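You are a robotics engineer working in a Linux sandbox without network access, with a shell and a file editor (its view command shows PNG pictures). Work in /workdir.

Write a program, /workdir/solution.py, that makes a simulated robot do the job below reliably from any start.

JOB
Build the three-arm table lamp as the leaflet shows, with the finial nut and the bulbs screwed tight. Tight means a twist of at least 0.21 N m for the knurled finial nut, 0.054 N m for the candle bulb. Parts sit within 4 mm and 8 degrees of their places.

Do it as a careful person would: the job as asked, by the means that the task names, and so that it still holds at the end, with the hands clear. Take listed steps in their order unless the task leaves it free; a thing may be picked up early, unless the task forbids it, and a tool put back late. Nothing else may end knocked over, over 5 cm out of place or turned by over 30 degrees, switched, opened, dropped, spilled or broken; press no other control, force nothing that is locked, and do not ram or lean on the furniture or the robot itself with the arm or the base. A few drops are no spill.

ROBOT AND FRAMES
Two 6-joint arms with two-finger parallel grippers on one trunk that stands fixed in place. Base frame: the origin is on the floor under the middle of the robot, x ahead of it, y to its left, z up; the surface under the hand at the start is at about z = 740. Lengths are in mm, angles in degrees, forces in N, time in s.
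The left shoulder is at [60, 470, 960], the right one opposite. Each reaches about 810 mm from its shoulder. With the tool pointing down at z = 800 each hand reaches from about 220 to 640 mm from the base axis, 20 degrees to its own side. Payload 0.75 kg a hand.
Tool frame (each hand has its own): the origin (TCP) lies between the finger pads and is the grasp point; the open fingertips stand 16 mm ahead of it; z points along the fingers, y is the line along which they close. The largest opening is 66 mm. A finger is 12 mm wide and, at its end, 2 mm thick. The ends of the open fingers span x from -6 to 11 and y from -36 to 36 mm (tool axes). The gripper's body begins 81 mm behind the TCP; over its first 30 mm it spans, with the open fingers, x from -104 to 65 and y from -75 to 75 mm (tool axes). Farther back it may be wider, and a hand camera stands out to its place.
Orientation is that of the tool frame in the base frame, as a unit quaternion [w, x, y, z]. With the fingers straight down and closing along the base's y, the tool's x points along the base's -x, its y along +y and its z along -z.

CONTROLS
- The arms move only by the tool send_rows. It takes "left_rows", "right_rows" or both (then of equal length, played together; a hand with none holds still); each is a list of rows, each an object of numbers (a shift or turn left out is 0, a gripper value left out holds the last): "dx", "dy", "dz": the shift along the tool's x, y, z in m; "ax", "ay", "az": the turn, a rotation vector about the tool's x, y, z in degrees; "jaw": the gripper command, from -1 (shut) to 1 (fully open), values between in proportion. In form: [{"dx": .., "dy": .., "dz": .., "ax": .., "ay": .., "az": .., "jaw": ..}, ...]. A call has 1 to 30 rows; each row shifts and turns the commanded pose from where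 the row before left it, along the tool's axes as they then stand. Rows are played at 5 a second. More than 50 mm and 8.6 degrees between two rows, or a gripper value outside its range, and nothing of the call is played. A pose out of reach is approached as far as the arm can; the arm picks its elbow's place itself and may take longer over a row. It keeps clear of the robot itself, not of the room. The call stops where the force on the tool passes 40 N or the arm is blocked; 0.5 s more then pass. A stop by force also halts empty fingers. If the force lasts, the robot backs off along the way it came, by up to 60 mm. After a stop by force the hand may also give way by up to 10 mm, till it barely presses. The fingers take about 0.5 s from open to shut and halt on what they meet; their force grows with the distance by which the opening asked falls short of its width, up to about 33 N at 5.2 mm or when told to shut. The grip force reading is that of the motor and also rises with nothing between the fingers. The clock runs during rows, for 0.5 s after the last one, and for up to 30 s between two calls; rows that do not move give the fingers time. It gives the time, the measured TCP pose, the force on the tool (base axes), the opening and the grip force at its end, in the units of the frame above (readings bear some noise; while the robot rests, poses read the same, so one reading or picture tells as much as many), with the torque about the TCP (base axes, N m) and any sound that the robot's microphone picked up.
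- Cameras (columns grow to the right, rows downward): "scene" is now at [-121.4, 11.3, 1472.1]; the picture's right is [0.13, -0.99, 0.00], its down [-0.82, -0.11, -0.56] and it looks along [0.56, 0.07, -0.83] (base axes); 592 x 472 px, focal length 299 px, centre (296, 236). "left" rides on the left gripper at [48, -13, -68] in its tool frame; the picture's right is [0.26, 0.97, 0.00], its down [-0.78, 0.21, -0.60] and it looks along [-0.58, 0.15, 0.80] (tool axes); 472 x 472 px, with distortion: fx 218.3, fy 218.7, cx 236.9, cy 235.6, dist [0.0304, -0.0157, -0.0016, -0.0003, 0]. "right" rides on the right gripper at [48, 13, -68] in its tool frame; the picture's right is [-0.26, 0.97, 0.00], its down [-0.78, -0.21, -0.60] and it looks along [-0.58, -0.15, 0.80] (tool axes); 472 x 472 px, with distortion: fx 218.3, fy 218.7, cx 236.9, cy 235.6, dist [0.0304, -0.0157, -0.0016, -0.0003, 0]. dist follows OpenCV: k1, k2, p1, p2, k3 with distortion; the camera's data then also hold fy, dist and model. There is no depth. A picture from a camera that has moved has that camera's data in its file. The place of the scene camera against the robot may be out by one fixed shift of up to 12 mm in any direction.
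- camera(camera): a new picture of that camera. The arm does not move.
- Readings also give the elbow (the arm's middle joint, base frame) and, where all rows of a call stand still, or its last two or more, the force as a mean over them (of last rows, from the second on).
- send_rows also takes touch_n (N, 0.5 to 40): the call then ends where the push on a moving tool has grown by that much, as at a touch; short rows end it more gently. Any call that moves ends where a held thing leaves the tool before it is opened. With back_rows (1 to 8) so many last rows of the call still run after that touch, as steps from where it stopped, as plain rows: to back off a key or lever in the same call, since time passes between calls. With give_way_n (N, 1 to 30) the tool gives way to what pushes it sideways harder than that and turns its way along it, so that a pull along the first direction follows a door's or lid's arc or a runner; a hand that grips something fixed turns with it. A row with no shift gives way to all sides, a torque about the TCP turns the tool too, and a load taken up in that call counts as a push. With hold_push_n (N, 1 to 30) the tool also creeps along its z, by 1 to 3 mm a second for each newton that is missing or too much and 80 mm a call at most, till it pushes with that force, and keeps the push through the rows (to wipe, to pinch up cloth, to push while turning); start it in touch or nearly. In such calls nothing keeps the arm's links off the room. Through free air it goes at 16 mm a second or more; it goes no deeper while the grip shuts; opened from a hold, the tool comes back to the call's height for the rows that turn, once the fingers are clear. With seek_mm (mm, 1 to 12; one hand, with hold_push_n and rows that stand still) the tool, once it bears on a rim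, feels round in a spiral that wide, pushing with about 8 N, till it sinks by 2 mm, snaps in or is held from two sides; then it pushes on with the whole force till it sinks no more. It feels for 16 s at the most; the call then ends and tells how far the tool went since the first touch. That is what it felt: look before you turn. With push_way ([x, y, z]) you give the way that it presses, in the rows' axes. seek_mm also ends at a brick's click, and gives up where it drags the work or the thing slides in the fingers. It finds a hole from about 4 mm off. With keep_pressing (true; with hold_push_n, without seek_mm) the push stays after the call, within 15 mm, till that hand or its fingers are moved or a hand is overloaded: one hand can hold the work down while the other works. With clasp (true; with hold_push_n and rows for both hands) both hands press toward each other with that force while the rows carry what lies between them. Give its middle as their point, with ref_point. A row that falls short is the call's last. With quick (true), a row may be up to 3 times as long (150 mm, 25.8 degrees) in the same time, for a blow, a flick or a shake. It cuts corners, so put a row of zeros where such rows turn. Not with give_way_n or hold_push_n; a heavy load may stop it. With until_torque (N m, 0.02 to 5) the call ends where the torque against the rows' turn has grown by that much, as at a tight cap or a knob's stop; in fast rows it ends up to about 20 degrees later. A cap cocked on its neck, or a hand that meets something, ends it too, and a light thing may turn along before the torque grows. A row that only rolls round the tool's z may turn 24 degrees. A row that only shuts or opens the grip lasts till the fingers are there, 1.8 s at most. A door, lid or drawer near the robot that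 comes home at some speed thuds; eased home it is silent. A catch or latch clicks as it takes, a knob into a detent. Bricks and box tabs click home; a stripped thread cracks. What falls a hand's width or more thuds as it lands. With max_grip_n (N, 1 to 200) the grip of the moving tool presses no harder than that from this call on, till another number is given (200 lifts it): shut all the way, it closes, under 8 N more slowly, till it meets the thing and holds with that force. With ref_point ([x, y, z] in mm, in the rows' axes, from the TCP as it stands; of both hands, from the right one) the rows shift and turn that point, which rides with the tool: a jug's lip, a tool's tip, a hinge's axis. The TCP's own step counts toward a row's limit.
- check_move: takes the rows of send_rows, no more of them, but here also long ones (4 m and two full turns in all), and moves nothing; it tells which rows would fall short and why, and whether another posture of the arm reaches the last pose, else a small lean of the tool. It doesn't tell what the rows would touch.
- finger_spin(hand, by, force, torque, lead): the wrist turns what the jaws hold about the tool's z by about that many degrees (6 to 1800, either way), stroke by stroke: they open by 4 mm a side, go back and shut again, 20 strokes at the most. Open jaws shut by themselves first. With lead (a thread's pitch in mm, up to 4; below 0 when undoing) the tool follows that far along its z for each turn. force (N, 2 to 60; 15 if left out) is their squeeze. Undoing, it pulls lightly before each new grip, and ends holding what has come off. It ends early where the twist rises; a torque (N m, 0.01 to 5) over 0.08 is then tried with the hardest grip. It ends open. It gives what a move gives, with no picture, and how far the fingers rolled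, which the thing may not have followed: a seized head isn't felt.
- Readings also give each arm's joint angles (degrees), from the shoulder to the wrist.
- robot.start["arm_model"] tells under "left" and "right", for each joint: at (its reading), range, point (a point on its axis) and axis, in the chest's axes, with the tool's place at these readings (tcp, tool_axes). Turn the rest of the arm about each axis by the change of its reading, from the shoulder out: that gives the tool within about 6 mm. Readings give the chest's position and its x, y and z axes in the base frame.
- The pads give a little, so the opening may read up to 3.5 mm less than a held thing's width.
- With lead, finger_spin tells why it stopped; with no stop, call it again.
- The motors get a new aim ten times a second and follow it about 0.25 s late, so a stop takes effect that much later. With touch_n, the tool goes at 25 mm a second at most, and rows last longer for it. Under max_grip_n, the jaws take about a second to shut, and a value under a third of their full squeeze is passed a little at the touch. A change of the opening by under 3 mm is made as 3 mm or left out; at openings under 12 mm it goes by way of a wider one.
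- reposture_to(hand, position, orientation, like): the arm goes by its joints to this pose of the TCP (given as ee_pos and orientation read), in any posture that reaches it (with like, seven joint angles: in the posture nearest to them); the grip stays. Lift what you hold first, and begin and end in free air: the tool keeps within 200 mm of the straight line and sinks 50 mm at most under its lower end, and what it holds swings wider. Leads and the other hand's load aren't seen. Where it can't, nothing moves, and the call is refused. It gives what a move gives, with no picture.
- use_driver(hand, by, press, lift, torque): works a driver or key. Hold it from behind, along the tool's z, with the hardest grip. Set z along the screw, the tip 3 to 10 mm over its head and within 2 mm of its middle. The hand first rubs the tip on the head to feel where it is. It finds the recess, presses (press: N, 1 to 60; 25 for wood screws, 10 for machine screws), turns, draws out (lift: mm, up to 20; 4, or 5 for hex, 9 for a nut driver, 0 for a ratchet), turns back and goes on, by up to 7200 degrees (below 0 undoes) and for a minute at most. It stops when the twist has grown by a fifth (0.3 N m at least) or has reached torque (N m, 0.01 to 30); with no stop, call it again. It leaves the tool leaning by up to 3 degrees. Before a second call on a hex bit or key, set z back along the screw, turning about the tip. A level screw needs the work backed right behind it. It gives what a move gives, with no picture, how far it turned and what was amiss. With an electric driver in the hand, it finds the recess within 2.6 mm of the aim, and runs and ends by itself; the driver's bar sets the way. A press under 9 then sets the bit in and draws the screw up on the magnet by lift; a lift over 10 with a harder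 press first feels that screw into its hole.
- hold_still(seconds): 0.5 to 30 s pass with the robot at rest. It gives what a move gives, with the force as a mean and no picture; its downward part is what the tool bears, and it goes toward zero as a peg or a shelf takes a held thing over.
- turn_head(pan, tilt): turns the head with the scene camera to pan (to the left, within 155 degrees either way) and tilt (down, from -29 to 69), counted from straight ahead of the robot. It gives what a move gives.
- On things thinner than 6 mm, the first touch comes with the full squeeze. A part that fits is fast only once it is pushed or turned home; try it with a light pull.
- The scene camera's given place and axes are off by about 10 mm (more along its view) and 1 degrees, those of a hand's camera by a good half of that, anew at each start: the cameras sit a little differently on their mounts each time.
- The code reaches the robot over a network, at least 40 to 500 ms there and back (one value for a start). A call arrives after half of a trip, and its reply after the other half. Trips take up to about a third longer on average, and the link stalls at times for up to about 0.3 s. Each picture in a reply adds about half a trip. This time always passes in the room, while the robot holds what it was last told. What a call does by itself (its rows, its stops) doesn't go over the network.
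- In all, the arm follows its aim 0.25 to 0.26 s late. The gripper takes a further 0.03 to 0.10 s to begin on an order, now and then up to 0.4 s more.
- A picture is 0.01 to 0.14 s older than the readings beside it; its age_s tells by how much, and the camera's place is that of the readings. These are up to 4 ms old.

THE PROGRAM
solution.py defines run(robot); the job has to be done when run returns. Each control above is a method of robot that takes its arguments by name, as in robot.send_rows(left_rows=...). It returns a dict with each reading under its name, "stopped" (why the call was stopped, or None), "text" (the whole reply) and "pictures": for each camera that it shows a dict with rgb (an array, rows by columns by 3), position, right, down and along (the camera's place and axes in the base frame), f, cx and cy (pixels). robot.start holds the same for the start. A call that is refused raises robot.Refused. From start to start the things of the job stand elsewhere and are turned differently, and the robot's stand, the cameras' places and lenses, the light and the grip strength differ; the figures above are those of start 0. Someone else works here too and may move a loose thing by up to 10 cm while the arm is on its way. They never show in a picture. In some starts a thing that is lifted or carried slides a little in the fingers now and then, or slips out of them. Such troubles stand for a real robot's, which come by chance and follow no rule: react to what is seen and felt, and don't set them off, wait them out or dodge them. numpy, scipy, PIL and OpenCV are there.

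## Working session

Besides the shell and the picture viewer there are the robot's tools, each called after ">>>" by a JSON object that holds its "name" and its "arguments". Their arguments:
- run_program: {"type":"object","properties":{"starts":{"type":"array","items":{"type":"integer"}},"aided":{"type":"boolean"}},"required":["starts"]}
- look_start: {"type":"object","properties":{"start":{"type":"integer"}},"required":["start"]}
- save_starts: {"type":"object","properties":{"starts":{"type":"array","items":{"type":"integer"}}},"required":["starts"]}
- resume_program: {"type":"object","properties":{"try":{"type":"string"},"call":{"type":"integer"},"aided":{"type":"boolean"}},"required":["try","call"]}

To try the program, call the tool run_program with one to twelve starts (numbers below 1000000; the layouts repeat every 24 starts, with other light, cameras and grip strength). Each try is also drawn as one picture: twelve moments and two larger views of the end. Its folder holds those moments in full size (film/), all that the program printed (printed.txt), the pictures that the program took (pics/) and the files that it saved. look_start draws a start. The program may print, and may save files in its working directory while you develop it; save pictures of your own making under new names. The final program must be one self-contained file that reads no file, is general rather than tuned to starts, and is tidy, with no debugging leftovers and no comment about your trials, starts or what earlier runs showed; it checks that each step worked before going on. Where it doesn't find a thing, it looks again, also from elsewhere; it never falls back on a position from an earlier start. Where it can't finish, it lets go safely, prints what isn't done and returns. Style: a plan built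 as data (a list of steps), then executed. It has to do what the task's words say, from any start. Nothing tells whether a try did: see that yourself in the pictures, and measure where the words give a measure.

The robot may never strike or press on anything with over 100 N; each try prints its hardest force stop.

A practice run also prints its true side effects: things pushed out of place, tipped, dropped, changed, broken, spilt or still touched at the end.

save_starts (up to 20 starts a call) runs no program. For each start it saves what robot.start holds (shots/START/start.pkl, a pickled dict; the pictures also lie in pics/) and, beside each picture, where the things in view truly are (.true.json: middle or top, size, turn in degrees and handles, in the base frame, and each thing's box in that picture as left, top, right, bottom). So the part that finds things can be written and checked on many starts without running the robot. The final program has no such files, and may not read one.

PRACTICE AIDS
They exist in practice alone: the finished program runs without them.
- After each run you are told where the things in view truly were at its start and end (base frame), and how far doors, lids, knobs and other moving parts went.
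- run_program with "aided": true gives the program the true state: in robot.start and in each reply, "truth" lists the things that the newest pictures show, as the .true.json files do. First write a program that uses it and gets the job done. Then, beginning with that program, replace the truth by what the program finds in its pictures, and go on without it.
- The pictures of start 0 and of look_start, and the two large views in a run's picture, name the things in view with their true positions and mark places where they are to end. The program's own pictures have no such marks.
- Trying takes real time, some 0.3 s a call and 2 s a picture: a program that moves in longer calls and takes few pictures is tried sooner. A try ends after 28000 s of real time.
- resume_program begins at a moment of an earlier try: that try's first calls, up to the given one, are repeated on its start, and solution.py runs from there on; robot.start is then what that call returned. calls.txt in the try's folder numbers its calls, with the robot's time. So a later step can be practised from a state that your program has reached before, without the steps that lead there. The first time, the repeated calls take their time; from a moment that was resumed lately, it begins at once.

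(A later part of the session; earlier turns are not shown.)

```bash
cd /workdir/dev; cat src/40_fit.py src/45_room.py src/50_hand.py
```

```text
# ------------------------------------------------------------------ measuring a part in pictures

def ramp(value, zero, one):
    return np.clip((value - zero) / (one - zero), 0, 1)


def stuff_map(rgb):
    """For each pixel, how well its colour fits each kind of stuff."""
    hue, saturation, value = np.moveaxis(cv2.cvtColor(rgb / np.float32(255), cv2.COLOR_RGB2HSV), -1, 0)
    red = (hue + 180) % 360 - 180
    mat = ramp(hue, 75, 95) * ramp(hue, 185, 170) * ramp(saturation, 0.07, 0.13)
    yellow = ramp(hue, 28, 36) * ramp(hue, 80, 66)
    fits = np.zeros((9,) + hue.shape, np.float32)
    fits[FELT] = mat
    fits[BRASS] = yellow * np.maximum(ramp(saturation + (hue - 42) * 0.022, 0.56, 0.7), ramp(value, 0.85, 0.95))
    fits[BLUE] = ramp(hue, 186, 194) * ramp(hue, 240, 225) * ramp(saturation, 0.15, 0.3)
    fits[PINK] = ramp(red, -50, -35) * ramp(red, 20, 10) * ramp(saturation, 0.08, 0.16) * ramp(value, 0.1, 0.18)
    fits[WHITE] = ramp(saturation, 0.42, 0.3) * (1 - mat) * (1 - fits[PINK]) * (1 - fits[BLUE]) * ramp(value, 0.15, 0.28)
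    fits[BLACK] = ramp(value, 0.33, 0.2) * ramp(saturation * value, 0.07, 0.04)
    fits[STEEL] = ramp(saturation, 0.45, 0.3) * (1 - 0.7 * mat)
    fits[WOOD] = ramp(hue, 20, 26) * ramp(hue, 48, 42) * ramp(saturation, 0.25, 0.35) * ramp(saturation, 0.85, 0.72)
    return np.moveaxis(fits * 255, 0, -1).astype(np.uint8)


@dataclass
class Sighting:
    """The lines of a shape that should show in one view."""
    view: View
    points: np.ndarray      # in the shape's frame
    pixels: np.ndarray
    normals: np.ndarray     # across the lines, in the picture
    stuff: np.ndarray       # before and beyond each line


def sight(shape, pose, view, others=(), count=60):
    eye = carried(inverse(pose), view.eye)
    spacing = max(2.5 * length(eye - shape.middle) / view.focal[0], min(4.0, 8 * shape.reach / count))
    points, across, stuff = shape.edges(eye, spacing)
    placed, across = carried(pose, points), across @ pose[:3, :3].T
    pixels, distance = view.pixels(placed), length(placed - view.eye)
    along = unit(view.pixels(placed + 0.5 * np.cross(across, unit(placed - view.eye))) - pixels)
    normals = along[:, ::-1] * [1, -1]
    normals *= np.sign(np.sum(normals * (view.pixels(placed + 0.5 * across) - pixels), 1))[:, None]
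    shown = view.shows(pixels, distance)
    for other in others:
        if shown.any() and other.may_hide(view.eye, carried(pose, shape.middle), shape.reach):
            back = inverse(other.pose)
            shown[shown] = other.shape.meets(carried(back, view.eye), carried(back, placed[shown]))[1] > distance[shown] - 1
    return Sighting(view, points[shown], pixels[shown], normals[shown], stuff[shown])


def find_edges(seen, reach):
    """Searches across each line: the offsets of the edges met, in pixels, and how well each fits the line."""
    offsets = np.arange(-reach - 2.0, reach + 2.1, 0.5)
    lines = seen.pixels[:, None] + offsets[:, None] * seen.normals[:, None]
    along = seen.normals[:, None, ::-1] * [1, -1]
    strips = [seen.view.sample(seen.view.colour, lines + side * along) for side in (-1, 0, 1)]
    middle = sum(strips) / 3
    rise = length(middle[:, 5:-3] - middle[:, 3:-5])
    sideways = length(strips[2] - strips[0])[:, 4:-4] / 2
    before, at, after = rise[:, :-2], rise[:, 1:-1], rise[:, 2:]
    peak = (at > before) & (at >= after)
    places = offsets[5:-5] + 0.25 * np.where(peak, (after - before) / np.maximum(2 * at - before - after, 1e-6), 0)
    worth = peak * ramp(at, 2, 9) * ramp(sideways[:, 1:-1] / (at + 1e-6), 0.9, 0.45) * (0.75 + 0.25 * ramp(at, 9, 40))
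    fits = seen.view.sample(seen.view.stuff, lines) / 255
    row = np.arange(len(lines))
    for side, (own, far) in enumerate([(slice(2, -8), slice(8, -2)), (slice(8, -2), slice(2, -8))]):
        stuff, outline = seen.stuff[:, side], (seen.stuff[:, 1 - side] == NOTHING)[:, None]
        match = fits[row, :, stuff]
        worth *= np.where(stuff[:, None] == NOTHING, 1, np.where(
            outline, (0.3 + 0.7 * match[:, own]) * (1 - 0.5 * match[:, far]), 0.7 + 0.3 * match[:, own]))
    return places, worth


@dataclass
class Fit:
    pose: np.ndarray
    support: float      # the share of the shape's lines that were met by fitting edges
    doubt: np.ndarray   # what is left of the spread


def fit(shape, pose, views, spread, axes=None, others=(), reaches=(5, 2.5, 1.2), carriers=None):
    """Moves a shape till its lines lie on edges in the pictures.

    The pose may be off by `spread` along and about `axes`.  With `carriers`, one pose for each view,
    the pose counts from those, as for a thing that is held.
    """
    axes = shift(carried(pose, shape.middle)) if axes is None else axes
    carriers = [np.eye(4)] * len(views) if carriers is None else carriers
    rest, spread, step = inverse(axes) @ pose, np.maximum(spread, 1e-3), np.zeros(6)
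    support, information = 0.0, np.diag(spread ** -2.0)
    for reach in reaches:
        nudged = axes @ from_step(step + 0.05 * np.vstack([np.zeros(6), np.eye(6)])) @ rest
        found = []
        for view, carrier in zip(views, carriers):
            seen = sight(shape, carrier @ nudged[0], view, others)
            if len(seen.points) > 3:
                moved = view.pixels(carried(carrier @ nudged[1:], seen.points)) - seen.pixels
                found.append((np.sum(moved * seen.normals, -1).T / 0.05, *find_edges(seen, reach + 1.5)))
        if not found:
            return Fit(pose, 0.0, spread)
        slopes, places, worth = map(np.vstack, zip(*found))
        change = np.zeros(6)
        for width in np.geomspace(reach, max(0.45, reach / 3.5), 6):
            miss = places - (slopes @ change)[:, None]
            pull = worth * np.exp(-0.5 * (miss / width) ** 2)
            pull /= pull.sum(1, keepdims=True) + 0.25
            weight = pull.sum(1) / (2 * width) ** 2
            information = slopes.T @ (slopes * weight[:, None]) + np.diag(spread ** -2.0)
            change += np.linalg.solve(information, slopes.T @ (pull * miss).sum(1) / (2 * width) ** 2
                                      - (step + change) / spread ** 2)
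        step += change
        support = np.mean((worth * np.exp(-0.5 * ((places - (slopes @ change)[:, None]) / 0.8) ** 2)).max(1))
    return Fit(axes @ from_step(step) @ rest, support, np.sqrt(np.diag(np.linalg.inv(information))))



# ------------------------------------------------------------------ keeping clear of things

def corners_of(low, high):
    return np.array(list(itertools.product(*zip(low, high))), float)


# The hand behind its fingers, as boxes in the tool frame: rail, body, camera and the housing opposite it.
HAND_BOXES = np.array([[(-30, -75, -112), (30, 75, -80)], [(-36, -33, -200), (36, 33, -80)],
                       [(30, -28, -92), (65, 28, -63)], [(-115, -26, -150), (-36, 26, -80)]], float)
HAND_CORNERS = np.vstack([corners_of(*box) for box in HAND_BOXES])
FINGER_CORNERS = np.vstack([corners_of((x0, y0, z), (x1, y1, z)) for z, x0, x1, y0, y1 in FINGER])
FINGER_PLANES = np.unique(ConvexHull(FINGER_CORNERS).equations.round(4), axis=0).astype(np.float32)
BODY_ALLOWANCE, LINK_RADIUS = 2.0, 45.0


def hand_gap(local, opening):
    """How far points of the tool frame are from the hand, at least."""
    local = local.astype(np.float32)
    mirrored = np.stack([local[..., X], np.abs(local[..., Y]) - opening / 2, local[..., Z]])
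    gap = (np.tensordot(FINGER_PLANES[:, :3], mirrored, 1).T + FINGER_PLANES[:, 3]).T.max(0)
    for low, high in HAND_BOXES.astype(np.float32):
        beyond = [np.maximum(low[k] - local[..., k], local[..., k] - high[k]) for k in range(3)]
        gap = np.minimum(gap, np.maximum.reduce(beyond) - BODY_ALLOWANCE)
    return gap


def hand_corners(opening):
    finger = FINGER_CORNERS + [0, opening / 2, 0]
    return np.vstack([finger, finger * [1, -1, 1], HAND_CORNERS + [0, 0, BODY_ALLOWANCE]])


class Obstacles:
    """Points that a hand has to keep away from, sorted into cells."""

    CELL, FAR = 14.0, 30.0

    def __init__(self, points, floor):
        self.floor, self.tree = floor, cKDTree(points)
        cells = np.floor(points / self.CELL).astype(int)
        keys = (cells - cells.min(0)) @ [1, 1000, 1000000]
        order = np.argsort(keys, kind="stable")
        _, first, counts = np.unique(keys[order], return_index=True, return_counts=True)
        self.centres = (cells[order[first]] + 0.5) * self.CELL
        self.members = points[order[first[:, None] + (np.arange(28) / 28 * counts[:, None]).astype(int)]]

    def gap(self, arm, joints, opening, load=None, enough=FAR):
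        """The smallest gap at each of these postures, up to what is enough.  The load is points in the tool frame."""
        _, elbow, wrist, tool = (arm.stand(arm.errors) @ link for link in arm.links(joints + arm.errors[:6]))
        corners = carried(tool, hand_corners(opening))
        gaps = np.minimum((corners[..., Z] - self.floor(corners)).min(1), enough)
        reach = enough + self.CELL * 0.87
        near = np.flatnonzero(((self.centres > corners.min((0, 1)) - reach) & (self.centres < corners.max((0, 1)) + reach)).all(1))
        back = inverse(tool)
        posture, cell = np.nonzero(hand_gap(carried(back, self.centres[near]), opening) < reach)
        if len(cell):
            np.minimum.at(gaps, posture, hand_gap(carried(back[posture], self.members[near[cell]]), opening).min(1))
        forearm = np.linspace(elbow[:, :3, 3], wrist[:, :3, 3], 8, axis=1)
        gaps = np.minimum(gaps, self.tree.query(forearm, distance_upper_bound=enough + LINK_RADIUS)[0].min(1) - LINK_RADIUS)
        if load is not None:
            points = carried(tool, load)
            gaps = np.minimum(gaps, (points[..., Z] - self.floor(points)).min(1))
            gaps = np.minimum(gaps, self.tree.query(points, distance_upper_bound=enough)[0].min(1) - 2)
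        return gaps


def effort(joints, others):
    """About how far, in mm, the hand sweeps between two postures."""
    return length((joints - others) * [8, 8, 6, 2.5, 3.5, 1.5])


def plan_route(arm, start, goal, gap_at, margin=16.0):
    """The corners of a way between two postures on which `gap_at` stays above the margin."""
    ends = np.array([start, goal])
    poses = arm.tool(ends)
    inward = unit((arm.shoulder - poses[:, :3, 3]) * [1, 1, 0])
    stops = [arm.joints_for(shift(inward * back + UP * lift) @ poses)
             for lift, back in itertools.product((0, 35, 80, 140, 200), (0, 50, 120, 200)) if lift or back]
    for turn, stretch in itertools.product(np.linspace(*np.sort(ends[:, 0]) + [-12, 12], 5), (-25, -5, 15)):
        stops.append([[turn, stretch, 85 - stretch, *ends[:, 3:].mean(0)], [turn, stretch, 85 - stretch, 0, 80, 0]])
    stops = np.vstack(stops)
    stops = stops[~np.isnan(stops).any(1)]
    at_ends = gap_at(ends)
    nodes, known = ends, {}

    def free(i, j):
        if (i, j) not in known:
            span = effort(nodes[i], nodes[j])
            along = np.linspace(0, span, int(span / 18) + 3)[1:-1]
            needed = np.full(len(along), margin)
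            for end, index, distance in ((0, i, along), (1, j, span - along)):
                if index == end:
                    needed = np.minimum(needed, at_ends[end] - 1.5 + 0.08 * distance)
            way = nodes[i] + np.outer(along / max(span, 1e-6), nodes[j] - nodes[i])
            known[i, j] = i == j or all((gap_at(way[k::3]) >= needed[k::3]).all() for k in range(min(3, len(way))))
        return known[i, j]

    if free(0, 1):
        return nodes[1:]
    nodes = np.vstack([ends, stops[gap_at(stops) >= margin + 3]])
    costs = effort(nodes[2:, None], nodes[2:]) + effort(start, nodes[2:])[:, None] + effort(goal, nodes[2:])
    for i, j in np.column_stack(np.unravel_index(np.argsort(costs, None), costs.shape)) + 2:
        if len(known) > 150:
            break
        if known.get((j, 1), True) and free(0, i) and free(j, 1) and free(i, j):
            return nodes[[i, j, 1]]
    raise Trouble("no free way")


# ------------------------------------------------------------------ moving a hand

FULL_OPENING = 66.0


def between(start, end, shares):
    """Poses on the straight way from one pose to another."""
    step = to_step(inverse(start) @ end)
    return start @ from_step(np.multiply.outer(shares, step))


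class Hand:
    """Drives one arm.  Its joints stick, so each is aimed a little beyond where it should go."""

    def __init__(self, robot, side):
        self.robot, self.side, self.arm = robot, side, Arm(side)
        self.way = np.zeros(6)                                   # the way each joint last went
        self.gear_play = np.zeros(6)                             # between the motors and the links
        self.read(robot.start)
        self.aim = self.motors.copy()
        self.sag = np.zeros(6)                                   # what the aim has to make up for besides

    def read(self, reply):
        w, *vector = reply[self.side + "_orientation"]
        T = shift(reply[self.side + "_ee_pos"])
        T[:3, :3] = Rotation.from_quat([*vector, w]).as_matrix()
        self.motors = self.arm.backward(T)
        self.opening = reply[self.side + "_gripper_width"]
        self.force = np.array(reply[self.side + "_wrist_force"])
        self.torque = np.array(reply[self.side + "_torque"])
        return reply

    @property
    def joints(self):
        return self.motors + self.gear_play

    @property
    def drag(self):
        """How far each joint trails its aim.  The shoulder's friction grows with the arm's stretch."""
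        stretch = length((self.arm.links(self.joints)[2][:3, 3] - self.arm.shoulder)[:2])
        return np.array([0.08, 0.0014 * stretch, 0.3, 0.1, 0.12, 0.15])

    @property
    def pose(self):
        return self.arm.tool(self.joints)

    def look(self):
        picture = self.robot.camera(camera=self.side)["pictures"][self.side]
        camera = shift(picture["position"])
        camera[:3, :3] = Rotation.from_matrix(np.array([picture[key] for key in ("right", "down", "along")]).T).as_matrix()
        before = self.gear_play
        self.gear_play = self.arm.backward(camera @ inverse(self.arm.given_mount)) - self.motors
        self.sag += before - self.gear_play
        return View(self.arm, picture, self.joints, self.opening)

    def send(self, aims, jaw=None, **options):
        """Plays one row for each set of joint aims."""
        poses = self.arm.forward(np.vstack([self.aim, aims]))
        steps = to_step(inverse(poses[:-1]) @ poses[1:]) * ([0.001] * 3 + [1] * 3)
        rows = [dict(zip(("dx", "dy", "dz", "ax", "ay", "az"), map(float, step))) for step in steps]
        if jaw is not None:
            rows[0]["jaw"] = float(jaw)
        for first in range(0, len(rows), 30):
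            reply = self.read(self.robot.send_rows(**{self.side + "_rows": rows[first:first + 30]}, **options))
            self.aim = (self.motors if reply["stopped"] else aims[first:first + 30][-1]).copy()
            if reply["stopped"]:
                break
        return reply

    def follow(self, path, speed=1.0, jaw=None, rest=1, free=True, **options):
        """Goes along a list of joint angles, gently at both ends."""
        if np.isnan(path).any():
            raise Trouble("out of reach")
        path = np.vstack([self.joints, path])
        poses = self.arm.forward(path)
        steps = to_step(inverse(poses[:-1]) @ poses[1:])
        cost = np.maximum(length(steps[:, :3]) / 34, length(steps[:, 3:]) / 7) / speed + 1e-6
        reach = np.r_[0, np.cumsum(cost)]
        count = int(reach[-1]) + 4
        pace = np.minimum(1, np.minimum(np.arange(1, count + 1) / 2, np.arange(count, 0, -1) ** 2 / 12))
        marks = np.cumsum(pace) / pace.sum() * reach[-1]
        rows = np.stack([np.interp(marks, reach, column) for column in path.T], 1)
        here, way = path[0], self.way.copy()
        aims, drag = [], self.drag
        for row, after in zip([path[0], *rows], [*rows, rows[-1]]):
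            ahead = after if aims else rows[min(2, count - 1)]
            way = np.where(np.abs(ahead - here) > 0.015, np.sign(ahead - here), way)
            here = np.where((row - here) * way > 0, row, here)
            aims.append(here + self.sag + way * drag)
        before, self.way = self.way, way
        reply = self.send(np.array(aims + aims[-1:] * rest), jaw, **options)
        if free and not reply["stopped"]:
            self.sag = self.aim - self.joints - way * self.drag
        self.miss, self.flipped = self.joints - path[-1], before * way < 0
        return reply

    def line(self, T):
        """Joint angles along the straight way to a pose."""
        step = to_step(inverse(self.pose) @ T)
        count = int(max(length(step[:3]) / 5, length(step[3:]) / 2)) + 1
        return self.arm.joints_for(between(self.pose, T, np.arange(1, count + 1) / count))

    def glide(self, T, speed=0.5, **options):
        return self.follow(self.line(T), speed, **options)

    def swing(self, joints, speed=1.0, **options):
        return self.follow(np.linspace(self.joints, joints, 30)[1:], speed, **options)

    def set_jaw(self, opening, **options):
        return self.send(np.tile(self.aim, (3, 1)), np.clip(opening / FULL_OPENING * 2 - 1, -1, 1), **options)
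```

```bash
cd /workdir/dev; cat lib.py harness.py last.py
```

```text
"""dev loader: executes the source modules into this namespace"""
import glob as _g, os as _o, glob, os, json
for _f in sorted(_g.glob('/workdir/dev/src/*.py')):
    exec(compile(open(_f).read(), _f, 'exec'), globals())
np.set_printoptions(suppress=True, linewidth=200, precision=2)
import pickle, sys, time
def q_of(r,h): return np.array(r[h+'_joint angles'],float)[[0,1,3,4,5,6]]
def ee_of(r,h):
    q=r[h+'_orientation']; T=shift(r[h+'_ee_pos']); T[:3,:3]=Rotation.from_quat([q[1],q[2],q[3],q[0]]).as_matrix(); return T
def cam_of(P):
    T=shift(P['position']); u,_,v=np.linalg.svd(np.array([P['right'],P['down'],P['along']]).T); T[:3,:3]=u@v; return T
def load_views(run,source='cam',upto=999):
    arms=[Arm('left'),Arm('right')]; V=[]; L=pickle.load(open(f'/workdir/runs/{run}/log.pkl','rb'))
    for i,e in enumerate(L[:upto]):
        if e['name']=='camera' and e['kw']['camera']!='scene':
            h=e['kw']['camera']; a=arms[h=='right']; P=e['r']['pictures'][h]
            q={'cam':a.backward(cam_of(P)@inverse(a.given_mount)),'ee':a.backward(ee_of(e['last'],h)),'q':q_of(e['last'],h)}
            v=View(a,P,q[source],e['last'][h+'_gripper_width']); v.qs=q; v.truth=e['r'].get('truth'); v.index=i; V.append(v)
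    return arms,V,L
from PIL import Image
def montage(ims,out,cols=4,scale=1.0):
    ims=[cv2.resize(np.ascontiguousarray(i),None,fx=scale,fy=scale,interpolation=cv2.INTER_AREA if scale<1 else cv2.INTER_CUBIC) for i in ims]
    h=max(i.shape[0] for i in ims); w=max(i.shape[1] for i in ims); W=np.zeros((h*-(-len(ims)//cols),w*cols,3),np.uint8)
    for j,i in enumerate(ims): W[j//cols*h:j//cols*h+i.shape[0],j%cols*w:j%cols*w+i.shape[1]]=i if i.ndim==3 else i[...,None]
    Image.fromarray(W).save('/workdir/dev/'+out)
S7=[0,3,5,6,9,10,13,14,19,20,21,23]
def calibrated(run,upto=999,cal=None):
    arms,V,L=load_views(run,upto=upto); f=f'/workdir/dev/cal_{cal or run}.pkl'
    if not _o.path.exists(f):
        P=calibrate(arms,[v for v in V if v.index<38 or run[:3]!='007']); pickle.dump(([a.errors for a in arms],P),open(f,'wb'))
    E,P=pickle.load(open(f,'rb'))
    for a,e in zip(arms,E): a.errors=e
    for v in V: v.place()
    for a in arms: balance_colours(a,V)
    return arms,V,L,P
def ortho(v,T,ur,vr,s=3,grid=10,gamma=1):
    """picture on the plane of T's x (right) and y (up)"""
    u,w=np.meshgrid(np.arange(ur[0],ur[1],1/s),np.arange(vr[1],vr[0],-1/s))
    px=v.pixels(carried(T,np.stack([u,w,0*u],-1).reshape(-1,3))).reshape(u.shape+(2,)).astype(np.float32)
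    im=cv2.remap(np.clip((v.rgb/255.)**gamma*255,0,255).astype(np.uint8),px,None,cv2.INTER_CUBIC)
    if grid:
        ov=im.copy()
        for a in range(int(np.ceil(ur[0]/grid))*grid,int(ur[1]),grid):
            x=int(round((a-ur[0])*s)); cv2.line(ov,(x,0),(x,im.shape[0]),(255,0,0) if a==0 else (0,255,255),1)
        for a in range(int(np.ceil(vr[0]/grid))*grid,int(vr[1]),grid):
            y=int(round((vr[1]-a)*s)); cv2.line(ov,(0,y),(im.shape[1],y),(255,0,0) if a==0 else (0,255,255),1)
        im=cv2.addWeighted(im,.72,ov,.28,0)
        for a in range(int(np.ceil(ur[0]/grid/2))*grid*2,int(ur[1]),grid*2): cv2.putText(im,str(a),(int((a-ur[0])*s)-8,10),0,.35,(255,0,0))
        for a in range(int(np.ceil(vr[0]/grid/2))*grid*2,int(vr[1]),grid*2): cv2.putText(im,str(a),(0,int((vr[1]-a)*s)+3),0,.35,(255,0,0))
    return im
def plane(o,u,w):
    T=shift(o); T[:3,:3]=np.array([u,w,np.cross(u,w)],float).T; return T
def draw(v,shape,pose,im=None,s=1,o=(0,0),col=(255,0,0),others=()):
    seen=sight(shape,pose,v,others,count=200)
    for p,n in zip(seen.pixels,seen.normals):
        q=(p-o+.5)*s-.5; t=n[::-1]*[1,-1]*1.5
        cv2.line(im,tuple(((q-t)*16).astype(int).tolist()),tuple(((q+t)*16).astype(int).tolist()),col,1,cv2.LINE_AA,4)
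    return im
def crop(v,shape,pose,size=300,pad=1.25,others=(),gamma=.75):
    px=v.pixels(carried(pose,shape.skin)); px=px[(px>-500).all(1)]; px=px if len(px) else np.zeros((1,2)); c=(px.min(0)+px.max(0))/2; r=max((px.max(0)-px.min(0)).max()/2*pad,12); s=size/(2*r); o=c-r
    im=cv2.warpAffine(np.clip((v.rgb/255)**gamma*255,0,255).astype(np.uint8),np.array([[s,0,(.5-o[0])*s-.5],[0,s,(.5-o[1])*s-.5]]),(size,size),flags=cv2.INTER_CUBIC)
    return draw(v,shape,pose,im,s,o,others=others)
NAMES={'lamp foot':'foot','brass stem':'stem','china bead':'bead','lamp hub':'hub','hub cover':'cover','lamp arm':'arm','drip pan':'pan','candle sleeve':'sleeve','tulip shade':'shade'}
def things_of(t): return t['things'] if isinstance(t,dict) else t
def near_views(V,p,n): return sorted([v for v in V if v.shows(v.pixels(p))],key=lambda v:length(v.eye-p))[:n]
def align_truth(arms,V,truth,reaches=(9,5,2.5,1.2)):
    A=[]
    for th in things_of(truth):
        k=NAMES[th['name']]
        if k in('arm','foot','shade') or th['tilt']>3: continue
        T=shift(*th['centre'][:2],th['foot_top_z'][0]); f=fit(SHAPES[k],T,near_views(V,T[:3,3],14)[-8:] if reaches[0]>5 else near_views(V,T[:3,3],10),np.array([10,10,5,0,0,0.]),reaches=reaches)
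        if f.support>.35: A.append(np.r_[T[:3,3],f.pose[:3,3]])
    A=np.array(A); m=A.mean(0); R,_=Rotation.align_vectors(A[:,:3]-m[:3],A[:,3:]-m[3:]); G=shift(m[:3]); G[:3,:3]=R.as_matrix(); G=G@shift(-m[3:])
    for a in arms: a.level=G@a.level
    for v in V: v.place()
    return carried(G,A[:,3:])-A[:,:3]
def start0():
    arms,V,L,P=calibrated('006_start0'); align_truth(arms,V,L[0]['r'].get('truth') or V[0].truth) if 0 else None
    import json; truth=json.load(open(_g.glob('/workdir/shots/0/pics/*scene*.true.json')[0]))
    align_truth(arms,V,truth); W=[]
    for run,lo in (('005_start0',0),('008_start0',40)):
        for v in load_views(run)[1]:
            if v.index>lo: v.arm=arms[v.arm.side=='right']; v.place(); W.append(v)
    e=align_truth(arms,W+V,truth,(3,1.5)); print(e.std(0))
    return arms,W,V,truth
def tune(shape,cases,sigma=1.0,reach=4,fixed=()):
    """one step of outline regression; cases = [(pose, views)]"""
    out=[]
    for body in shape.bodies:
        if not isinstance(body,Lathe): out.append(body); continue
        A=[];PL=[];WO=[];O=body.outline;n=len(O)
        for pose,views in cases:
            for v in views:
                s=sight(shape,pose,v,count=150)
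                if len(s.points)<4: continue
                pl,wo=find_edges(s,reach); p=s.points-body.at; rz=np.c_[np.hypot(p[:,0],p[:,1]),p[:,2]]
                t=np.clip(np.einsum('nkd,kd->nk',rz[:,None]-O,body.runs)/np.maximum((body.runs**2).sum(1),1e-9),0,1); d=length(rz[:,None]-O-t[...,None]*body.runs); k=d.argmin(1); i=np.arange(len(k)); t=t[i,k]; on=d[i,k]<.05
                er=unit(p*[1,1,0]); g=np.stack([np.sum((v.pixels(carried(pose,s.points+.1*e))-s.pixels)*s.normals,1)/.1 for e in (er,UP)],1)
                J=np.zeros((len(k),n,2)); J[i,k]+=g*(1-t)[:,None]; J[i,(k+1)%n]+=g*t[:,None]
                A.append(J.reshape(len(k),-1)[on]);PL.append(pl[on]);WO.append(wo[on])
        A,PL,WO=map(np.vstack,(A,PL,WO)); x=np.zeros(2*n)
        D=np.eye(2*n)/sigma; same=[]
        for a in range(n):
            if O[a,0]==0: D[2*a,2*a]=1e3
            if O[a,1]==0: D[2*a+1,2*a+1]=1e3
            for b in range(a):
                for c in (0,1):
                    if O[a,c]==O[b,c] and (a-b==1 or a-b==n-1): r=np.zeros(2*n); r[2*a+c]=300; r[2*b+c]=-300; same.append(r)
        D=np.vstack([D]+same)
        for w in np.geomspace(reach*.7,.6,10):
            miss=PL-(A@x)[:,None]; pull=WO*np.exp(-.5*(miss/w)**2); pull/=pull.sum(1,keepdims=True)+.25
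            x+=np.linalg.solve(A.T@(A*pull.sum(1)[:,None])/10+D.T@D,A.T@(pull*miss).sum(1)/10-D.T@D@x)
        out.append(Lathe(body.stuff,(O+x.reshape(-1,2)).round(2)*(O!=0),body.at))
    return Shape(*out)
def outlines(shape): return [[tuple(float(round(c,1)) for c in p) for p in b.outline] for b in shape.bodies if isinstance(b,Lathe)]
def plot(series,size=300,title=''):
    """series: (x,y,colour,line)"""
    im=np.full((size,size,3),255,np.uint8); P=np.vstack([np.c_[s[0],s[1]] for s in series]); lo,hi=np.nanmin(P,0),np.nanmax(P,0); pad=(hi-lo)*.06+1e-6; lo-=pad; hi+=pad
    f=lambda x,y:(int((x-lo[0])/(hi[0]-lo[0])*size),int((hi[1]-y)/(hi[1]-lo[1])*size))
    for k in (0,1):
        st=10**np.floor(np.log10((hi-lo)[k]/3)); st*=[1,2,5][int(np.searchsorted([8,16],(hi-lo)[k]/st))]
        for t in np.arange(np.ceil(lo[k]/st)*st,hi[k],st):
            a,b=(f(t,lo[1]),f(t,hi[1])) if k==0 else (f(lo[0],t),f(hi[0],t)); cv2.line(im,a,b,(215,215,215)); cv2.putText(im,'%g'%round(t,4),(a[0]+1,a[1]-2),0,.33,(0,0,0))
    for x,y,c,l in series:
        p=[f(*q) for q in zip(x,y)]
        for q in p: cv2.circle(im,q,2,c,-1)
        if l: cv2.polylines(im,[np.array(p)],False,c)
    cv2.putText(im,title,(size//3,12),0,.45,(0,0,0)); return im
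def views0(runs,calib=None):
    arms=[Arm('left'),Arm('right')]
    for a,(e,l,b) in zip(arms,pickle.load(open('/workdir/dev/cal0.pkl','rb'))): a.errors,a.level,a.balance=e,l,b
    W=[]
    for run in runs:
        for v in load_views(run)[1]: v.arm=arms[v.arm.side=='right']; v.place(); v.run=run; W.append(v)
    return W
def side(v,p,r,zr,s=6,grid=5,gamma=.75):
    d=unit((np.array(p)-v.eye)*[1,1,0]); return ortho(v,plane(p,np.cross(d,UP),UP),(-r,r),zr,s,grid,gamma)
def score(shape,cases,w=.8):
    t=n=0
    for pose,views in cases:
        for v in views:
            s=sight(shape,pose,v,count=100)
            if len(s.points)>3: pl,wo=find_edges(s,3); t+=(wo*np.exp(-.5*(pl/w)**2)).max(1).sum(); n+=len(pl)
    return t/n
def tune_params(make,p,cases,spread,steps=(1,.5,.25),ws=(1.5,1,.8),only=None):
    p=dict(p)
    for st,w in zip(steps,ws):
        S=make(**p); cases=[(fit(S,T,V,np.array(spread,float),reaches=(3,1.5)).pose,V) for T,V in cases]; best=score(S,cases,w)
        for k in only or p:
            for sg in(1,-1):
                moved=False
                for _ in range(4):
                    q=dict(p); q[k]=round(p[k]+sg*st,3); sc=score(make(**q),cases,w)
                    if sc<=best: break
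                    p,best,moved=q,sc,True
                if moved: break
        print(round(best,3),p,flush=True)
    return p,cases
exec(open('/workdir/dev/lib.py').read())
import json, traceback
class Spy:
    def __init__(s,robot): s.r=robot; s.start=robot.start; s.Refused=robot.Refused; s.log=[dict(name='start',kw={},r=robot.start)]; s.n=0; s.last=robot.start
    def __getattr__(s,name):
        f=getattr(s.r,name)
        def call(**kw):
            r=f(**kw); s.n+=1
            if 'left_ee_pos' in r: s.last=r
            s.log.append(dict(name=name,kw=kw,r=r,last={k:v for k,v in s.last.items() if k not in('pictures','truth','text')})); return r
        return call
OUT=None
def say(*a):
    print(*a,file=OUT,flush=True)
def tool_at(p,yaw=0,tilt=0,towards=0):
    """tool pointing down, x along bearing yaw; leaning so that the fingers point along bearing `towards`"""
    return shift(p)@spin(Z,towards)@spin(Y,-tilt)@spin(Z,yaw-towards)@spin(X,180)
def cal0(hands):
    for h,(e,l,b) in zip(hands,pickle.load(open('/workdir/dev/cal0.pkl','rb'))): h.arm.errors,h.arm.level,h.arm.balance=e,l,b
def run(robot):
    global OUT
    OUT=open('out.txt','w'); spy=Spy(robot)
    try: experiment(spy)
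    except Exception: say(traceback.format_exc()); print(traceback.format_exc()[-600:])
    pickle.dump(spy.log,open('log.pkl','wb'))
def rep(robot,tag,h,T=None,pic=False):
    v=h.look() if pic else None; P=h.pose
    say(robot.n,tag,robot.last['clock'],'at',P[:3,3],'err',(np.r_[P[:3,3]-T[:3,3],to_step(P@inverse(T))[3:]] if T is not None else ''),'F',h.force,'M',h.torque,'w',h.opening,robot.last[h.side+'_gripper_force'],robot.last['stopped'],{k:v for k,v in robot.last.items() if not k.startswith(('left_','right_','chest','head','clock','text','pictures','truth','stopped','left joints','right joints'))})
    return v
def settle(h,T,n=3,tol=1.0):
    for i in range(n):
        h.glide(T)
        e=h.pose[:3,3]-T[:3,3]; say('   e',e)
        if length(e[:2])<tol and abs(e[2])<1.5*tol+.7: break
def keep(name,robot,*things): pickle.dump(things,open(f'/workdir/dev/state_{name}.pkl','wb')); say('KEPT',name,robot.n)
def keep_hands(name,robot,hands,*more): keep(name,robot,[({k:v for k,v in h.__dict__.items() if k not in('robot','arm')},h.arm.__dict__) for h in hands],*more)
def load_hands(name,robot):
    hands=[Hand(robot,s) for s in('left','right')]; D,*more=pickle.load(open(f'/workdir/dev/state_{name}.pkl','rb'))
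    for h,(d,a) in zip(hands,D):
        d.pop('drag',0); h.__dict__.update(d); h.arm.__dict__.update(a)
        if 'sag' not in d: h.sag=h.aim-h.joints-h.way*h.drag
    return (hands,*more)
@dataclass(eq=False)
class Thing:
    kind: str
    pose: np.ndarray
    @property
    def shape(s): return SHAPES[s.kind]
    def may_hide(s,eye,p,r):
        c=carried(s.pose,s.shape.middle); d=p-eye; t=np.clip((c-eye)@d/(d@d),0,1.2); return length(eye+t*d-c)<r+s.shape.reach
def lying(p,b,r): return shift(p)@spin(Z,b)@spin(Y,90)@shift(0,0,-r)
def boxpts(lo,hi,s=4): return Block(1,lo,hi).skin(s)
def world0():
    T=json.load(open(_g.glob('/workdir/shots/0/pics/*scene*.true.json')[0]))['things']; W={}
    for t in T:
        k=NAMES[t['name']]; P=shift(*t['centre'][:2],t['foot_top_z'][0])@spin(Z,t['yaw'])
        if k=='arm': P=shift(t['centre'][0],-216,794)@spin(Z,-90)
        n=k if k not in('arm','pan','sleeve','shade') else k+str(sum(x.startswith(k) for x in W)); W[n]=Thing(k,P)
    W['nut']=Thing('nut',shift(593.3,100.1,749)); W['bulb0']=Thing('bulb',lying([487.5,-345.5,766],194.5,35)); W['bulb1']=Thing('bulb',lying([588,-345,766],142,35))
    C=[boxpts((x-11,-226,749),(x+11,-203,794)) for x in(383,478,573)]+[boxpts((x-16,-402,749),(x+16,-370,765)) for x in(393,488,583)]
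    y,h=np.meshgrid(np.arange(-262,162,6.),np.arange(0,310,6.)); C.append(np.stack([645+h*.25,y,749+h],-1).reshape(-1,3))
    return W,np.vstack(C)
class Dev:
    def __init__(s,robot,name=None):
        s.robot=robot
        if name: s.hands,s.W,s.C,s.held=load_hands(name,robot); s.W={k:Thing(*v) for k,v in s.W.items()}
        else: s.hands=[Hand(robot,x) for x in('left','right')]; cal0(s.hands); s.W,s.C=world0(); s.held={}
        s.L,s.R=s.hands
    def keep(s,name): keep_hands(name,s.robot,s.hands,{k:(t.kind,t.pose) for k,t in s.W.items()},s.C,s.held)
    def load(s,h):
        if h.side in s.held: n,G=s.held[h.side]; return carried(G,s.W[n].shape.skin[::5])
    def obstacles(s,h,without=()):
        o=s.hands[h is s.L]; hn=[v[0] for v in s.held.values()]
        P=[s.C]+[carried(t.pose,t.shape.skin) for n,t in s.W.items() if n not in without and n not in hn]
        P+=[carried(o.pose,boxpts(*b,9)) for b in HAND_BOXES]+[carried(o.pose,boxpts((-12,-45,-80),(15,45,16),9))]
        if s.load(o) is not None and s.held[o.side][0] not in without: P.append(carried(o.pose,s.load(o)))
        return Obstacles(np.vstack(P),lambda p:np.full(p.shape[:-1],749.))
    def travel(s,h,q,jaw=None,without=()):
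        O=s.obstacles(h,without); op=66 if jaw else h.opening
        way=plan_route(h.arm,h.joints,q,lambda J:O.gap(h.arm,J,op,s.load(h)))
< truncated lines 239-250 >
...()):
        d=np.array([np.cos(np.radians(el))*np.cos(np.radians(az)),np.cos(np.radians(el))*np.sin(np.radians(az)),np.sin(np.radians(el))])
        C=plane(p+dist*d,unit(np.cross(UP,d)),np.cross(-d,unit(np.cross(UP,d))))
        r,u=[a.ravel() for a in np.meshgrid(np.arange(0,360,10),[12,22,32])]
        P=C@spin(Z,r)@spin(X,-u)@inverse(h.arm.mount(h.arm.errors))
        i=s.choose(h,P[:,None],66,without,cost=np.abs(u-22)*.2,need=10,load=s.load(h)); s.travel(h,h.arm.joints_for(P[i]),without=without); return h.look()
    def grips(s,p,tilts,depth=0):
        a,t,f=[x.ravel() for x in np.meshgrid(np.arange(0,360,10),tilts,[180,0])]
        return np.array([tool_at(p,aa+ff,tt,aa) for aa,tt,ff in zip(a,t,f)])@shift(-3.0,0,-depth),t
    def pick(s,h,n,height,tilts,width,depth=4,P=None,force=200):
        t=s.W[n]
        G,tl=s.grips(carried(t.pose,[0,0,height]),tilts,depth) if P is None else (P,0)
        seq=np.stack([G@shift(0,0,-55),G@shift(0,0,-25),G],1); i=s.choose(h,seq,width,[n],cost=tl*.3,need=1.5); G0=inverse(t.pose)@G[i]
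        s.travel(h,h.arm.joints_for(seq[i,0]),jaw=1); V=[h.look()]; h.glide(seq[i,1],jaw=width/33-1); V.append(h.look())
        f=fit(t.shape,t.pose,V,np.array([3,3,.3,0,0,2. if t.kind in('arm','bulb') else 0])); say(n,'fit',f.pose[:3,3]-t.pose[:3,3],f.support); t.pose=f.pose
        T=t.pose@G0; settle(h,T); rep(s.robot,'at',h,T,1); h.set_jaw(0,max_grip_n=force); rep(s.robot,'shut',h,T,1)
        s.held[h.side]=(n,inverse(h.pose)@t.pose); h.glide(shift(0,0,45)@h.pose,.3); s.inhand(h)
    def inhand(s,h,V=None,sp=(1.5,1,1.5,1,2,1)):
        n,G=s.held[h.side]; V=V or [(h.look(),h.pose)]
        f=fit(s.W[n].shape,G,[v for v,_ in V],np.array(sp,float),axes=np.eye(4),carriers=[c for _,c in V]); say(n,'in hand',to_step(f.pose@inverse(G)),f.support,'at',f.pose[:3,3]); s.held[h.side]=(n,f.pose)
        s.pics=[crop(v,s.W[n].shape,c@f.pose) for v,c in V]
def present(D,h,n_views,p=(330,0,1010),tilt=80):
    """holds the part up between the arms and looks at it with the other hand"""
    o=D.hands[h is D.L]; n,G=D.held[h.side]; sg=1 if h is D.R else -1
    P=np.array([tool_at(p,a+f,t,a) for a in sg*np.arange(20,130,10) for t in (tilt-10,tilt,tilt+10) for f in (0,180)])
    i=D.choose(h,P[:,None],h.opening,load=D.load(h)); D.travel(h,h.arm.joints_for(P[i])); V=[(h.look(),h.pose)]
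    for dist,az,el in n_views:
        try: V.append((D.view(o,carried(h.pose@G,D.W[n].shape.middle),dist,az,el),h.pose))
        except Trouble as e: say('no view',dist,az,el,e)
    return V
def place_choice(D,h,poses,yaws=np.arange(0,360,10),without=()):
    n,G=D.held[h.side]; seq=np.array([[P@spin(Z,y)@inverse(G) for P in poses] for y in yaws])
    i=D.choose(h,seq,h.opening+8,without,need=1); return seq[i]

def park(D,h): D.travel(h,h.arm.joints_for(tool_at([300,350 if h is D.L else -350,1030],180)),jaw=None if h.side in D.held else 1)
def put(D,h,goal,hover,yaws=np.arange(0,360,10),without=(),short=0,press=6,width=None,watch=None,release=True):
    """lowers the held part from `hover` above its goal"""
    n,G=D.held[h.side]; robot=D.robot
    seq=np.array([[goal@spin(Z,y)@shift(0,0,z)@inverse(G) for z in (hover+22,hover+4,(hover+short)/2,short)] for y in yaws])
    i=D.choose(h,seq,h.opening+6,without,need=.5); goal=goal@spin(Z,yaws[i])
    D.travel(h,h.arm.joints_for(seq[i,0])); o=D.hands[h is D.L]
    if watch: D.view(o,carried(goal,[0,0,hover]),*watch)
    D.inhand(h); G=D.held[h.side][1]; at=lambda z:goal@shift(0,0,z)@inverse(G)
    for off in [(0,0),(2,0),(-1,1.7),(-1,-1.7),(3,3),(-3,3),(-3,-3),(3,-3)]:
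        O=shift(*off,0); settle(h,O@at(hover+4),3,.7); rep(robot,f'hover {off}',h,O@at(hover+4))
        z=max(hover-16,short-press); h.glide(O@at(z),.12,free=False); rep(robot,'try',h,at(z))
        if watch: o.look()
        now=(inverse(goal)@h.pose@G)[2,3]
        if now<max(hover-7,short+1.5): break
    else: raise Trouble('not on')
    if z>short-press:
        goal=shift(np.clip((h.pose@G)[:3,3]-goal[:3,3],-2,2)*[1,1,0])@goal; h.glide(at(short-press),.25,free=False); rep(robot,'down',h,at(short))
    if release: let_go(D,h,goal,width)
    return goal
def let_go(D,h,goal,width=None):
    n,G=D.held.pop(h.side); h.glide(h.pose,.2,free=False); h.set_jaw(width or min(66,h.opening+12)); rep(D.robot,'open',h,None,1); D.W[n].pose=goal
    h.glide(h.pose@shift(0,0,-25)if 0 else shift(0,0,25)@h.pose@shift(0,0,-20),.3); h.look()
    say([(t['name'],t['centre'],t['foot_top_z'],t['tilt'],t['yaw']) for t in things_of(D.robot.log[-1]['r'].get('truth',[])) if NAMES.get(t['name'])==D.W[n].kind])
def approach(h,T,back,stops=(14,6,0),tol=.8,tries=3,look=True):
    """comes to T from the direction `back`"""
    for k in range(tries):
        for s in stops if k==0 else (13,5,0):
            h.glide(shift(back*s)@T,.4)
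            if look and s<7: v=h.look()
            e=h.pose[:3,3]-T[:3,3]-back*s; say('   e',s,e)
        if length(e-back*(e@back))<tol: break
def pick2(D,h,n,P,width,cost=0,force=200,lift=45,spread=None,need=1.5):
    t=D.W[n]; seq=np.stack([P@shift(0,0,-60),P@shift(0,0,-30),P],1); i=D.choose(h,seq,width,[n],cost=cost,need=need); G0=inverse(t.pose)@P[i]
    D.travel(h,h.arm.joints_for(seq[i,0]),jaw=1); V=[h.look()]; h.glide(seq[i,1],jaw=width/33-1); V.append(h.look())
    f=fit(t.shape,t.pose,V,np.array([3,3,.3,0,0,2. if t.kind in('arm','bulb') else 0] if spread is None else spread)); say(n,'fit',f.pose[:3,3]-t.pose[:3,3],f.support); t.pose=f.pose
    T=t.pose@G0; approach(h,T,-T[:3,2],(10,0),1.5,2); h.set_jaw(0,max_grip_n=force); rep(D.robot,'shut',h,T,1)
    D.held[h.side]=(n,inverse(h.pose)@t.pose); h.glide(shift(0,0,lift)@h.pose,.15,free=False); rep(D.robot,'lifted',h,shift(0,0,lift)@T); D.inhand(h)
def measure(D,h,target,tshape,spread,tspread,watch=True):
    """fits the held part and the target in the same pictures; returns the target's pose"""
    n,G=D.held[h.side]; o=D.hands[h is D.L]; V=[h.look()]+([o.look()] if watch else []); S=D.W[n].shape
    held=Thing(D.W[n].kind,h.pose@G); tt=Thing(tshape,target)
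    f=fit(S,h.pose@G,V,np.array(spread,float),axes=h.pose@shift(3.5,0,14),others=[tt],reaches=(7,4,2,1.2)); held.pose=f.pose
    g=fit(SHAPES[tshape],target,V,np.array(tspread,float),others=[held],reaches=(3,1.5,1.2))
    G2=inverse(h.pose)@f.pose; say('measure held',to_step(inverse(G)@G2),round(f.support,2),f.doubt,'target',to_step(inverse(target)@g.pose),round(g.support,2)); D.held[h.side]=(n,G2)
    D.pics=[draw(v,SHAPES[tshape],g.pose,crop(v,S,f.pose),s=0) if 0 else crop(v,S,f.pose,others=[tt]) for v in V]+[crop(v,SHAPES[tshape],g.pose,others=[held]) for v in V]
    return g.pose
def fit_arm(D,name,k,watch,turn=0):
    L,R=D.hands; robot=D.robot; A=D.W[name]; H=D.W['hub']
    ts=np.repeat([0,10,20,30],2); P=np.array([A.pose@shift(1.5,0,.3+abs(t)*.085)@spin(Y,t)@spin(Z,y)@spin(X,180)@shift(-3.45,0,-16.3) for t,y in zip(ts,[0,180]*4)])
    goal=lambda:H.pose@spin(Z,120*k)@shift(18,0,26)
    C=shift(H.pose[:3,3]); J=R.arm.joints_for((C@spin(Z,np.linspace(0,turn,13))@inverse(C)@shift(0,0,20)@goal()@inverse(A.pose))[:,None]@P)
    ok=~np.isnan(J).any((0,2))&(np.abs(np.diff(J,axis=0)).max((0,2))<40); say('ok',ok,J[0,:,5],J[-1,:,5])
    pick2(D,R,name,P[ok],18,cost=ts[ok]*.3,spread=[2,2,1,.3,.3,1.5]); pics=D.pics
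    at=lambda z:goal()@shift(0,0,z)@inverse(D.held['right'][1])
    D.travel(R,R.arm.joints_for(at(55))); R.glide(at(38)); D.view(L,carried(goal(),[15,0,10]),*watch)
    for attempt in range(6):
        H.pose=measure(D,R,H.pose,'hub',[1,.4,1,.5,4,.5],[.7,.7,.5,1.5,1.5,2]); pics+=D.pics if attempt==0 else D.pics[:2]
        R.glide(at(30),.4); R.look(); R.glide(at(25),.4)
        H.pose=measure(D,R,H.pose,'hub',[.5,.3,.5,.3,2,.3],[.5,.5,.5,0,0,1]); rep(robot,'hover',R,at(25))
        R.glide(at(15),.1,free=False); rep(robot,'try',R,at(20.8),1); L.look()
        if (inverse(goal())@R.pose@D.held['right'][1])[2,3]<17.5: break
        R.glide(shift(0,0,38-(inverse(goal())@R.pose@D.held['right'][1])[2,3])@R.pose,.2,free=False)
    R.glide(shift(0,0,-4-(inverse(goal())@R.pose@D.held['right'][1])[2,3])@R.pose,.12,free=False); rep(robot,'down',R,at(0),1)
    measure(D,R,H.pose,'hub',[1,.4,1,.5,4,.5],[.7,.7,.5,0,0,2]); montage(pics+D.pics,'b.png',5)
    if turn:
        park(D,L); C=shift(H.pose[:3,3]); P0=shift(0,0,.5)@R.pose; J=R.arm.joints_for(C@spin(Z,np.linspace(0,turn,40)[1:])@inverse(C)@P0); say(J[-1]); R.follow(J,.4,free=False); M=C@spin(Z,turn)@inverse(C); rep(robot,'turned',R,M@P0,1)
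        for n,t in D.W.items():
            if n=='hub' or n[:3]=='arm' and t.pose[2,3]>850: t.pose=M@t.pose
    let_go(D,R,goal(),22)
def take(D,h,n,height,depth,tilts,width,**kw):
    P,tl=D.grips(carried(D.W[n].pose,[0,0,height]),tilts,depth); pick2(D,h,n,P,width,cost=tl*.3,**kw)
def stage(D,h,xy,width=None):
    n,G=D.held[h.side]; goal=shift(*xy,749.); yaws=np.arange(0,360,10)
    seq=np.array([[goal@spin(Z,y)@shift(0,0,z)@inverse(G) for z in (30,0)] for y in yaws]); i=D.choose(h,seq,h.opening+8,need=-1); goal=goal@spin(Z,yaws[i])
    D.travel(h,h.arm.joints_for(seq[i,0])); h.glide(shift(0,0,-4)@seq[i,1],.15,free=False); rep(D.robot,'down',h,seq[i,1]); goal=shift(((h.pose@G)[:3,3]-goal[:3,3])*[1,1,0])@goal; let_go(D,h,goal,width)
def hover(D,h,goal,z,watch,without=()):
    n,G=D.held[h.side]; yaws=np.arange(0,360,10); o=D.hands[h is D.L]
    seq=np.array([[goal@spin(Z,y)@shift(0,0,q)@inverse(G) for q in (z+25,z,0)] for y in yaws]); i=D.choose(h,seq,h.opening+6,without,need=-.5); goal=goal@spin(Z,yaws[i])
    D.travel(h,h.arm.joints_for(seq[i,0]))
    if watch: D.view(o,carried(goal,[0,0,z]),*watch)
    return goal
def both(D,h):
    o=D.hands[h is D.L]; D.inhand(h,[(h.look(),h.pose),(o.look(),h.pose)])
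def watch(D,o,n,tag,P,pics,sp=(2,2,2,2,2,0)):
    v=o.look(); S=D.W[n].shape; f=fit(S,P,[v],np.array(sp,float)); say('   seen',tag,f.pose[:3,3],'tilt',round(float(angle_between(f.pose[:3,2],UP)),1),round(f.support,2)); pics.append(crop(v,S,f.pose,200,1.6)); return f.pose
def twist(h,C,deg,down=0,speed=.6,**kw):
    """turns clockwise about the vertical through C"""
    s=np.linspace(0,1,int(abs(deg)/4)+2)[1:]; return h.follow(h.arm.joints_for(shift(C)@shift(0*s,0*s,-down*s)@spin(Z,-deg*s)@shift(-np.array(C))@h.pose),speed,free=False,**kw)
def nudge(h,point,move):
    """moves a point of the tool frame sideways by the wrist alone"""
    q=h.joints; P=carried(h.arm.tool(q+np.vstack([np.zeros(6),np.eye(6)[3:5]*.1])),point); J=((P[1:]-P[0])/.1).T[:2]
    d=np.zeros(6); d[3:5]=np.linalg.solve(J.T@J+.05*np.eye(2),J.T@move[:2]); way=np.where(np.abs(d)>.03,np.sign(d),h.way); d[np.abs(d)<=.03]=0
    aim=h.aim+d+(way-h.way)*h.drag; h.way=way; h.send(np.array([aim,aim])); h.sag=h.aim-h.joints-way*h.drag
def spun(robot,h,**kw):
    r=robot.finger_spin(hand=h.side,**kw); h.read(r); h.aim=h.motors.copy(); rep(robot,'spin',h,None,1); say({k:v for k,v in r.items() if 'joint' in k and h.side in k})
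def resync(D):
    for h in D.hands: h.read(D.robot.start if 'left_ee_pos' in D.robot.start else D.robot.hold_still(seconds=.5)); h.aim=h.motors.copy(); h.look(); h.aim=h.joints+h.sag+h.way*h.drag
def truly(robot,*kinds):
    say('   truth',[(NAMES.get(t['name'],t['name']),t['centre'],t['foot_top_z'],t['tilt'],t['yaw']) for t in things_of(robot.log[-1]['r'].get('truth',[])) if NAMES.get(t['name'],t['name']) in kinds or t['name'] not in NAMES])
def stroke(D,h,n,tip,width,deg,q6,pitch,steps=1,force=200,sp=(1.5,1.5,1,0,0,0)):
    t=D.W[n]; robot=D.robot; yaws=np.arange(0,360,5.); P=np.array([tool_at(t.pose[:3,3]+[0,0,tip+16.3],y)@shift(-3,0,0) for y in yaws]); J=h.arm.joints_for(P); i=np.nanargmin(np.abs(J[:,5]-q6))
    back=wrapped(yaws[i]-bearing(h.pose[:3,0])); back+=360*round((h.joints[5]-q6-back)/360); s=np.linspace(0,1,40)[1:]
    h.follow(h.arm.joints_for(np.array([tool_at(t.pose[:3,3]+[0,0,tip+16.3+3*(1-x)],yaws[i]-back*(1-x))@shift(-3,0,0) for x in s])))
    v=h.look(); f=fit(t.shape,t.pose,[v],np.array(sp,float)); t.pose=f.pose; say(' seen',f.pose[:3,3],round(f.support,2),'hand off',h.pose[:3,3]-P[i][:3,3])
    h.set_jaw(0,max_grip_n=force); h.look(); T0=h.pose; C=carried(T0,[0,0,16.3]); x=(inverse(T0)@t.pose)[0,3]; C=carried(T0,[x,0,16.3]); rep(robot,'shut',h)
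    for k in range(steps):
        s=(k+np.linspace(0,1,int(deg/steps/4)+2)[1:])/steps
        h.follow(h.arm.joints_for(shift(C)@shift(0*s,0*s,-pitch*deg/360*s)@spin(Z,-deg*s)@shift(-C)@T0),.8,free=False,rest=2); m=h.aim[5]-h.motors[5]; rep(robot,'turned',h,None,1); say('   lag',round(m,2),round(h.aim[5]-h.joints[5],2)); truly(robot,'foot','cover')
    h.set_jaw(width); t.pose=shift(0,0,-pitch*deg/360)@t.pose
def tighten(D,h,n,tip,width,deg,q6,pitch,until,force=200):
    t=D.W[n]; robot=D.robot; yaws=np.arange(0,360,5.); P=np.array([tool_at(t.pose[:3,3]+[0,0,tip+16.3],y)@shift(-3,0,0) for y in yaws]); J=h.arm.joints_for(P); i=np.nanargmin(np.abs(J[:,5]-q6))
    back=wrapped(yaws[i]-bearing(h.pose[:3,0])); back+=360*round((h.joints[5]-q6-back)/360); s=np.linspace(0,1,40)[1:]
    h.follow(h.arm.joints_for(np.array([tool_at(t.pose[:3,3]+[0,0,tip+16.3+3*(1-x)],yaws[i]-back*(1-x))@shift(-3,0,0) for x in s])))
    v=h.look(); f=fit(t.shape,t.pose,[v],np.array([1.5,1.5,1,0,0,0])); t.pose=f.pose; say(' seen',f.pose[:3,3],round(f.support,2),'hand off',h.pose[:3,3]-P[i][:3,3])
    h.set_jaw(0,max_grip_n=force); h.look(); T0=h.pose; x=(inverse(T0)@t.pose)[0,3]; C=carried(T0,[x,0,16.3]); rep(robot,'shut',h); q0=h.joints[5]
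    s=np.linspace(0,1,int(deg/4)+2)[1:]
    r=h.follow(h.arm.joints_for(shift(C)@shift(0*s,0*s,-pitch*deg/360*s)@spin(Z,-deg*s)@shift(-C)@T0),.8,free=False,rest=2,until_torque=until); rep(robot,'turned',h,None,1); say('   by',h.joints[5]-q0); truly(robot,'foot')
    h.set_jaw(width); t.pose=shift(0,0,-pitch*(h.joints[5]-q0)/360)@t.pose; return r['stopped']
def lower(D,h,goal,top,offs,watchn=True):
    n,G=D.held[h.side]; robot=D.robot; o=D.hands[h is D.L]; pics=[]
    for off in offs:
        at=lambda z:shift(*off,0)@goal@shift(0,0,z)@inverse(D.held[h.side][1]); rel=lambda:(h.pose@D.held[h.side][1])[:3,3]-goal[:3,3]
        h.glide(at(top+12),.4); h.look(); h.glide(at(top+5),.4); both(D,h); say('hover',rel()); pics+=D.pics
        h.glide(shift(0,0,top-10-rel()[2])@h.pose,.1,free=False); rep(robot,'try',h); both(D,h); say('tried',rel()); pics+=D.pics[1:]
        if rel()[2]<top-5: break
    h.glide(shift(0,0,-4-rel()[2])@h.pose,.12,free=False); rep(robot,'down',h); both(D,h); say('down',rel()); return pics+D.pics[1:]
from lib import *
L=pickle.load(open(f'/workdir/runs/{sys.argv[1]}/log.pkl','rb')); ims=[]
n=int(sys.argv[2]); cols=int(sys.argv[3]); sc=float(sys.argv[4]); P=[(i,e) for i,e in enumerate(L) if e['name']=='camera']
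if len(sys.argv)>5: P=[(i,e) for i,e in P if i in eval(sys.argv[5])]
for i,e in P[-n:]:
    im=np.clip((e['r']['pictures'][e['kw']['camera']]['rgb']/255)**.75*255,0,255).astype(np.uint8).copy(); cv2.putText(im,f"{i} {e['kw']['camera']}",(5,25),0,.8,(255,0,0),2); ims.append(im)
montage(ims,'a.png',cols,sc)
```

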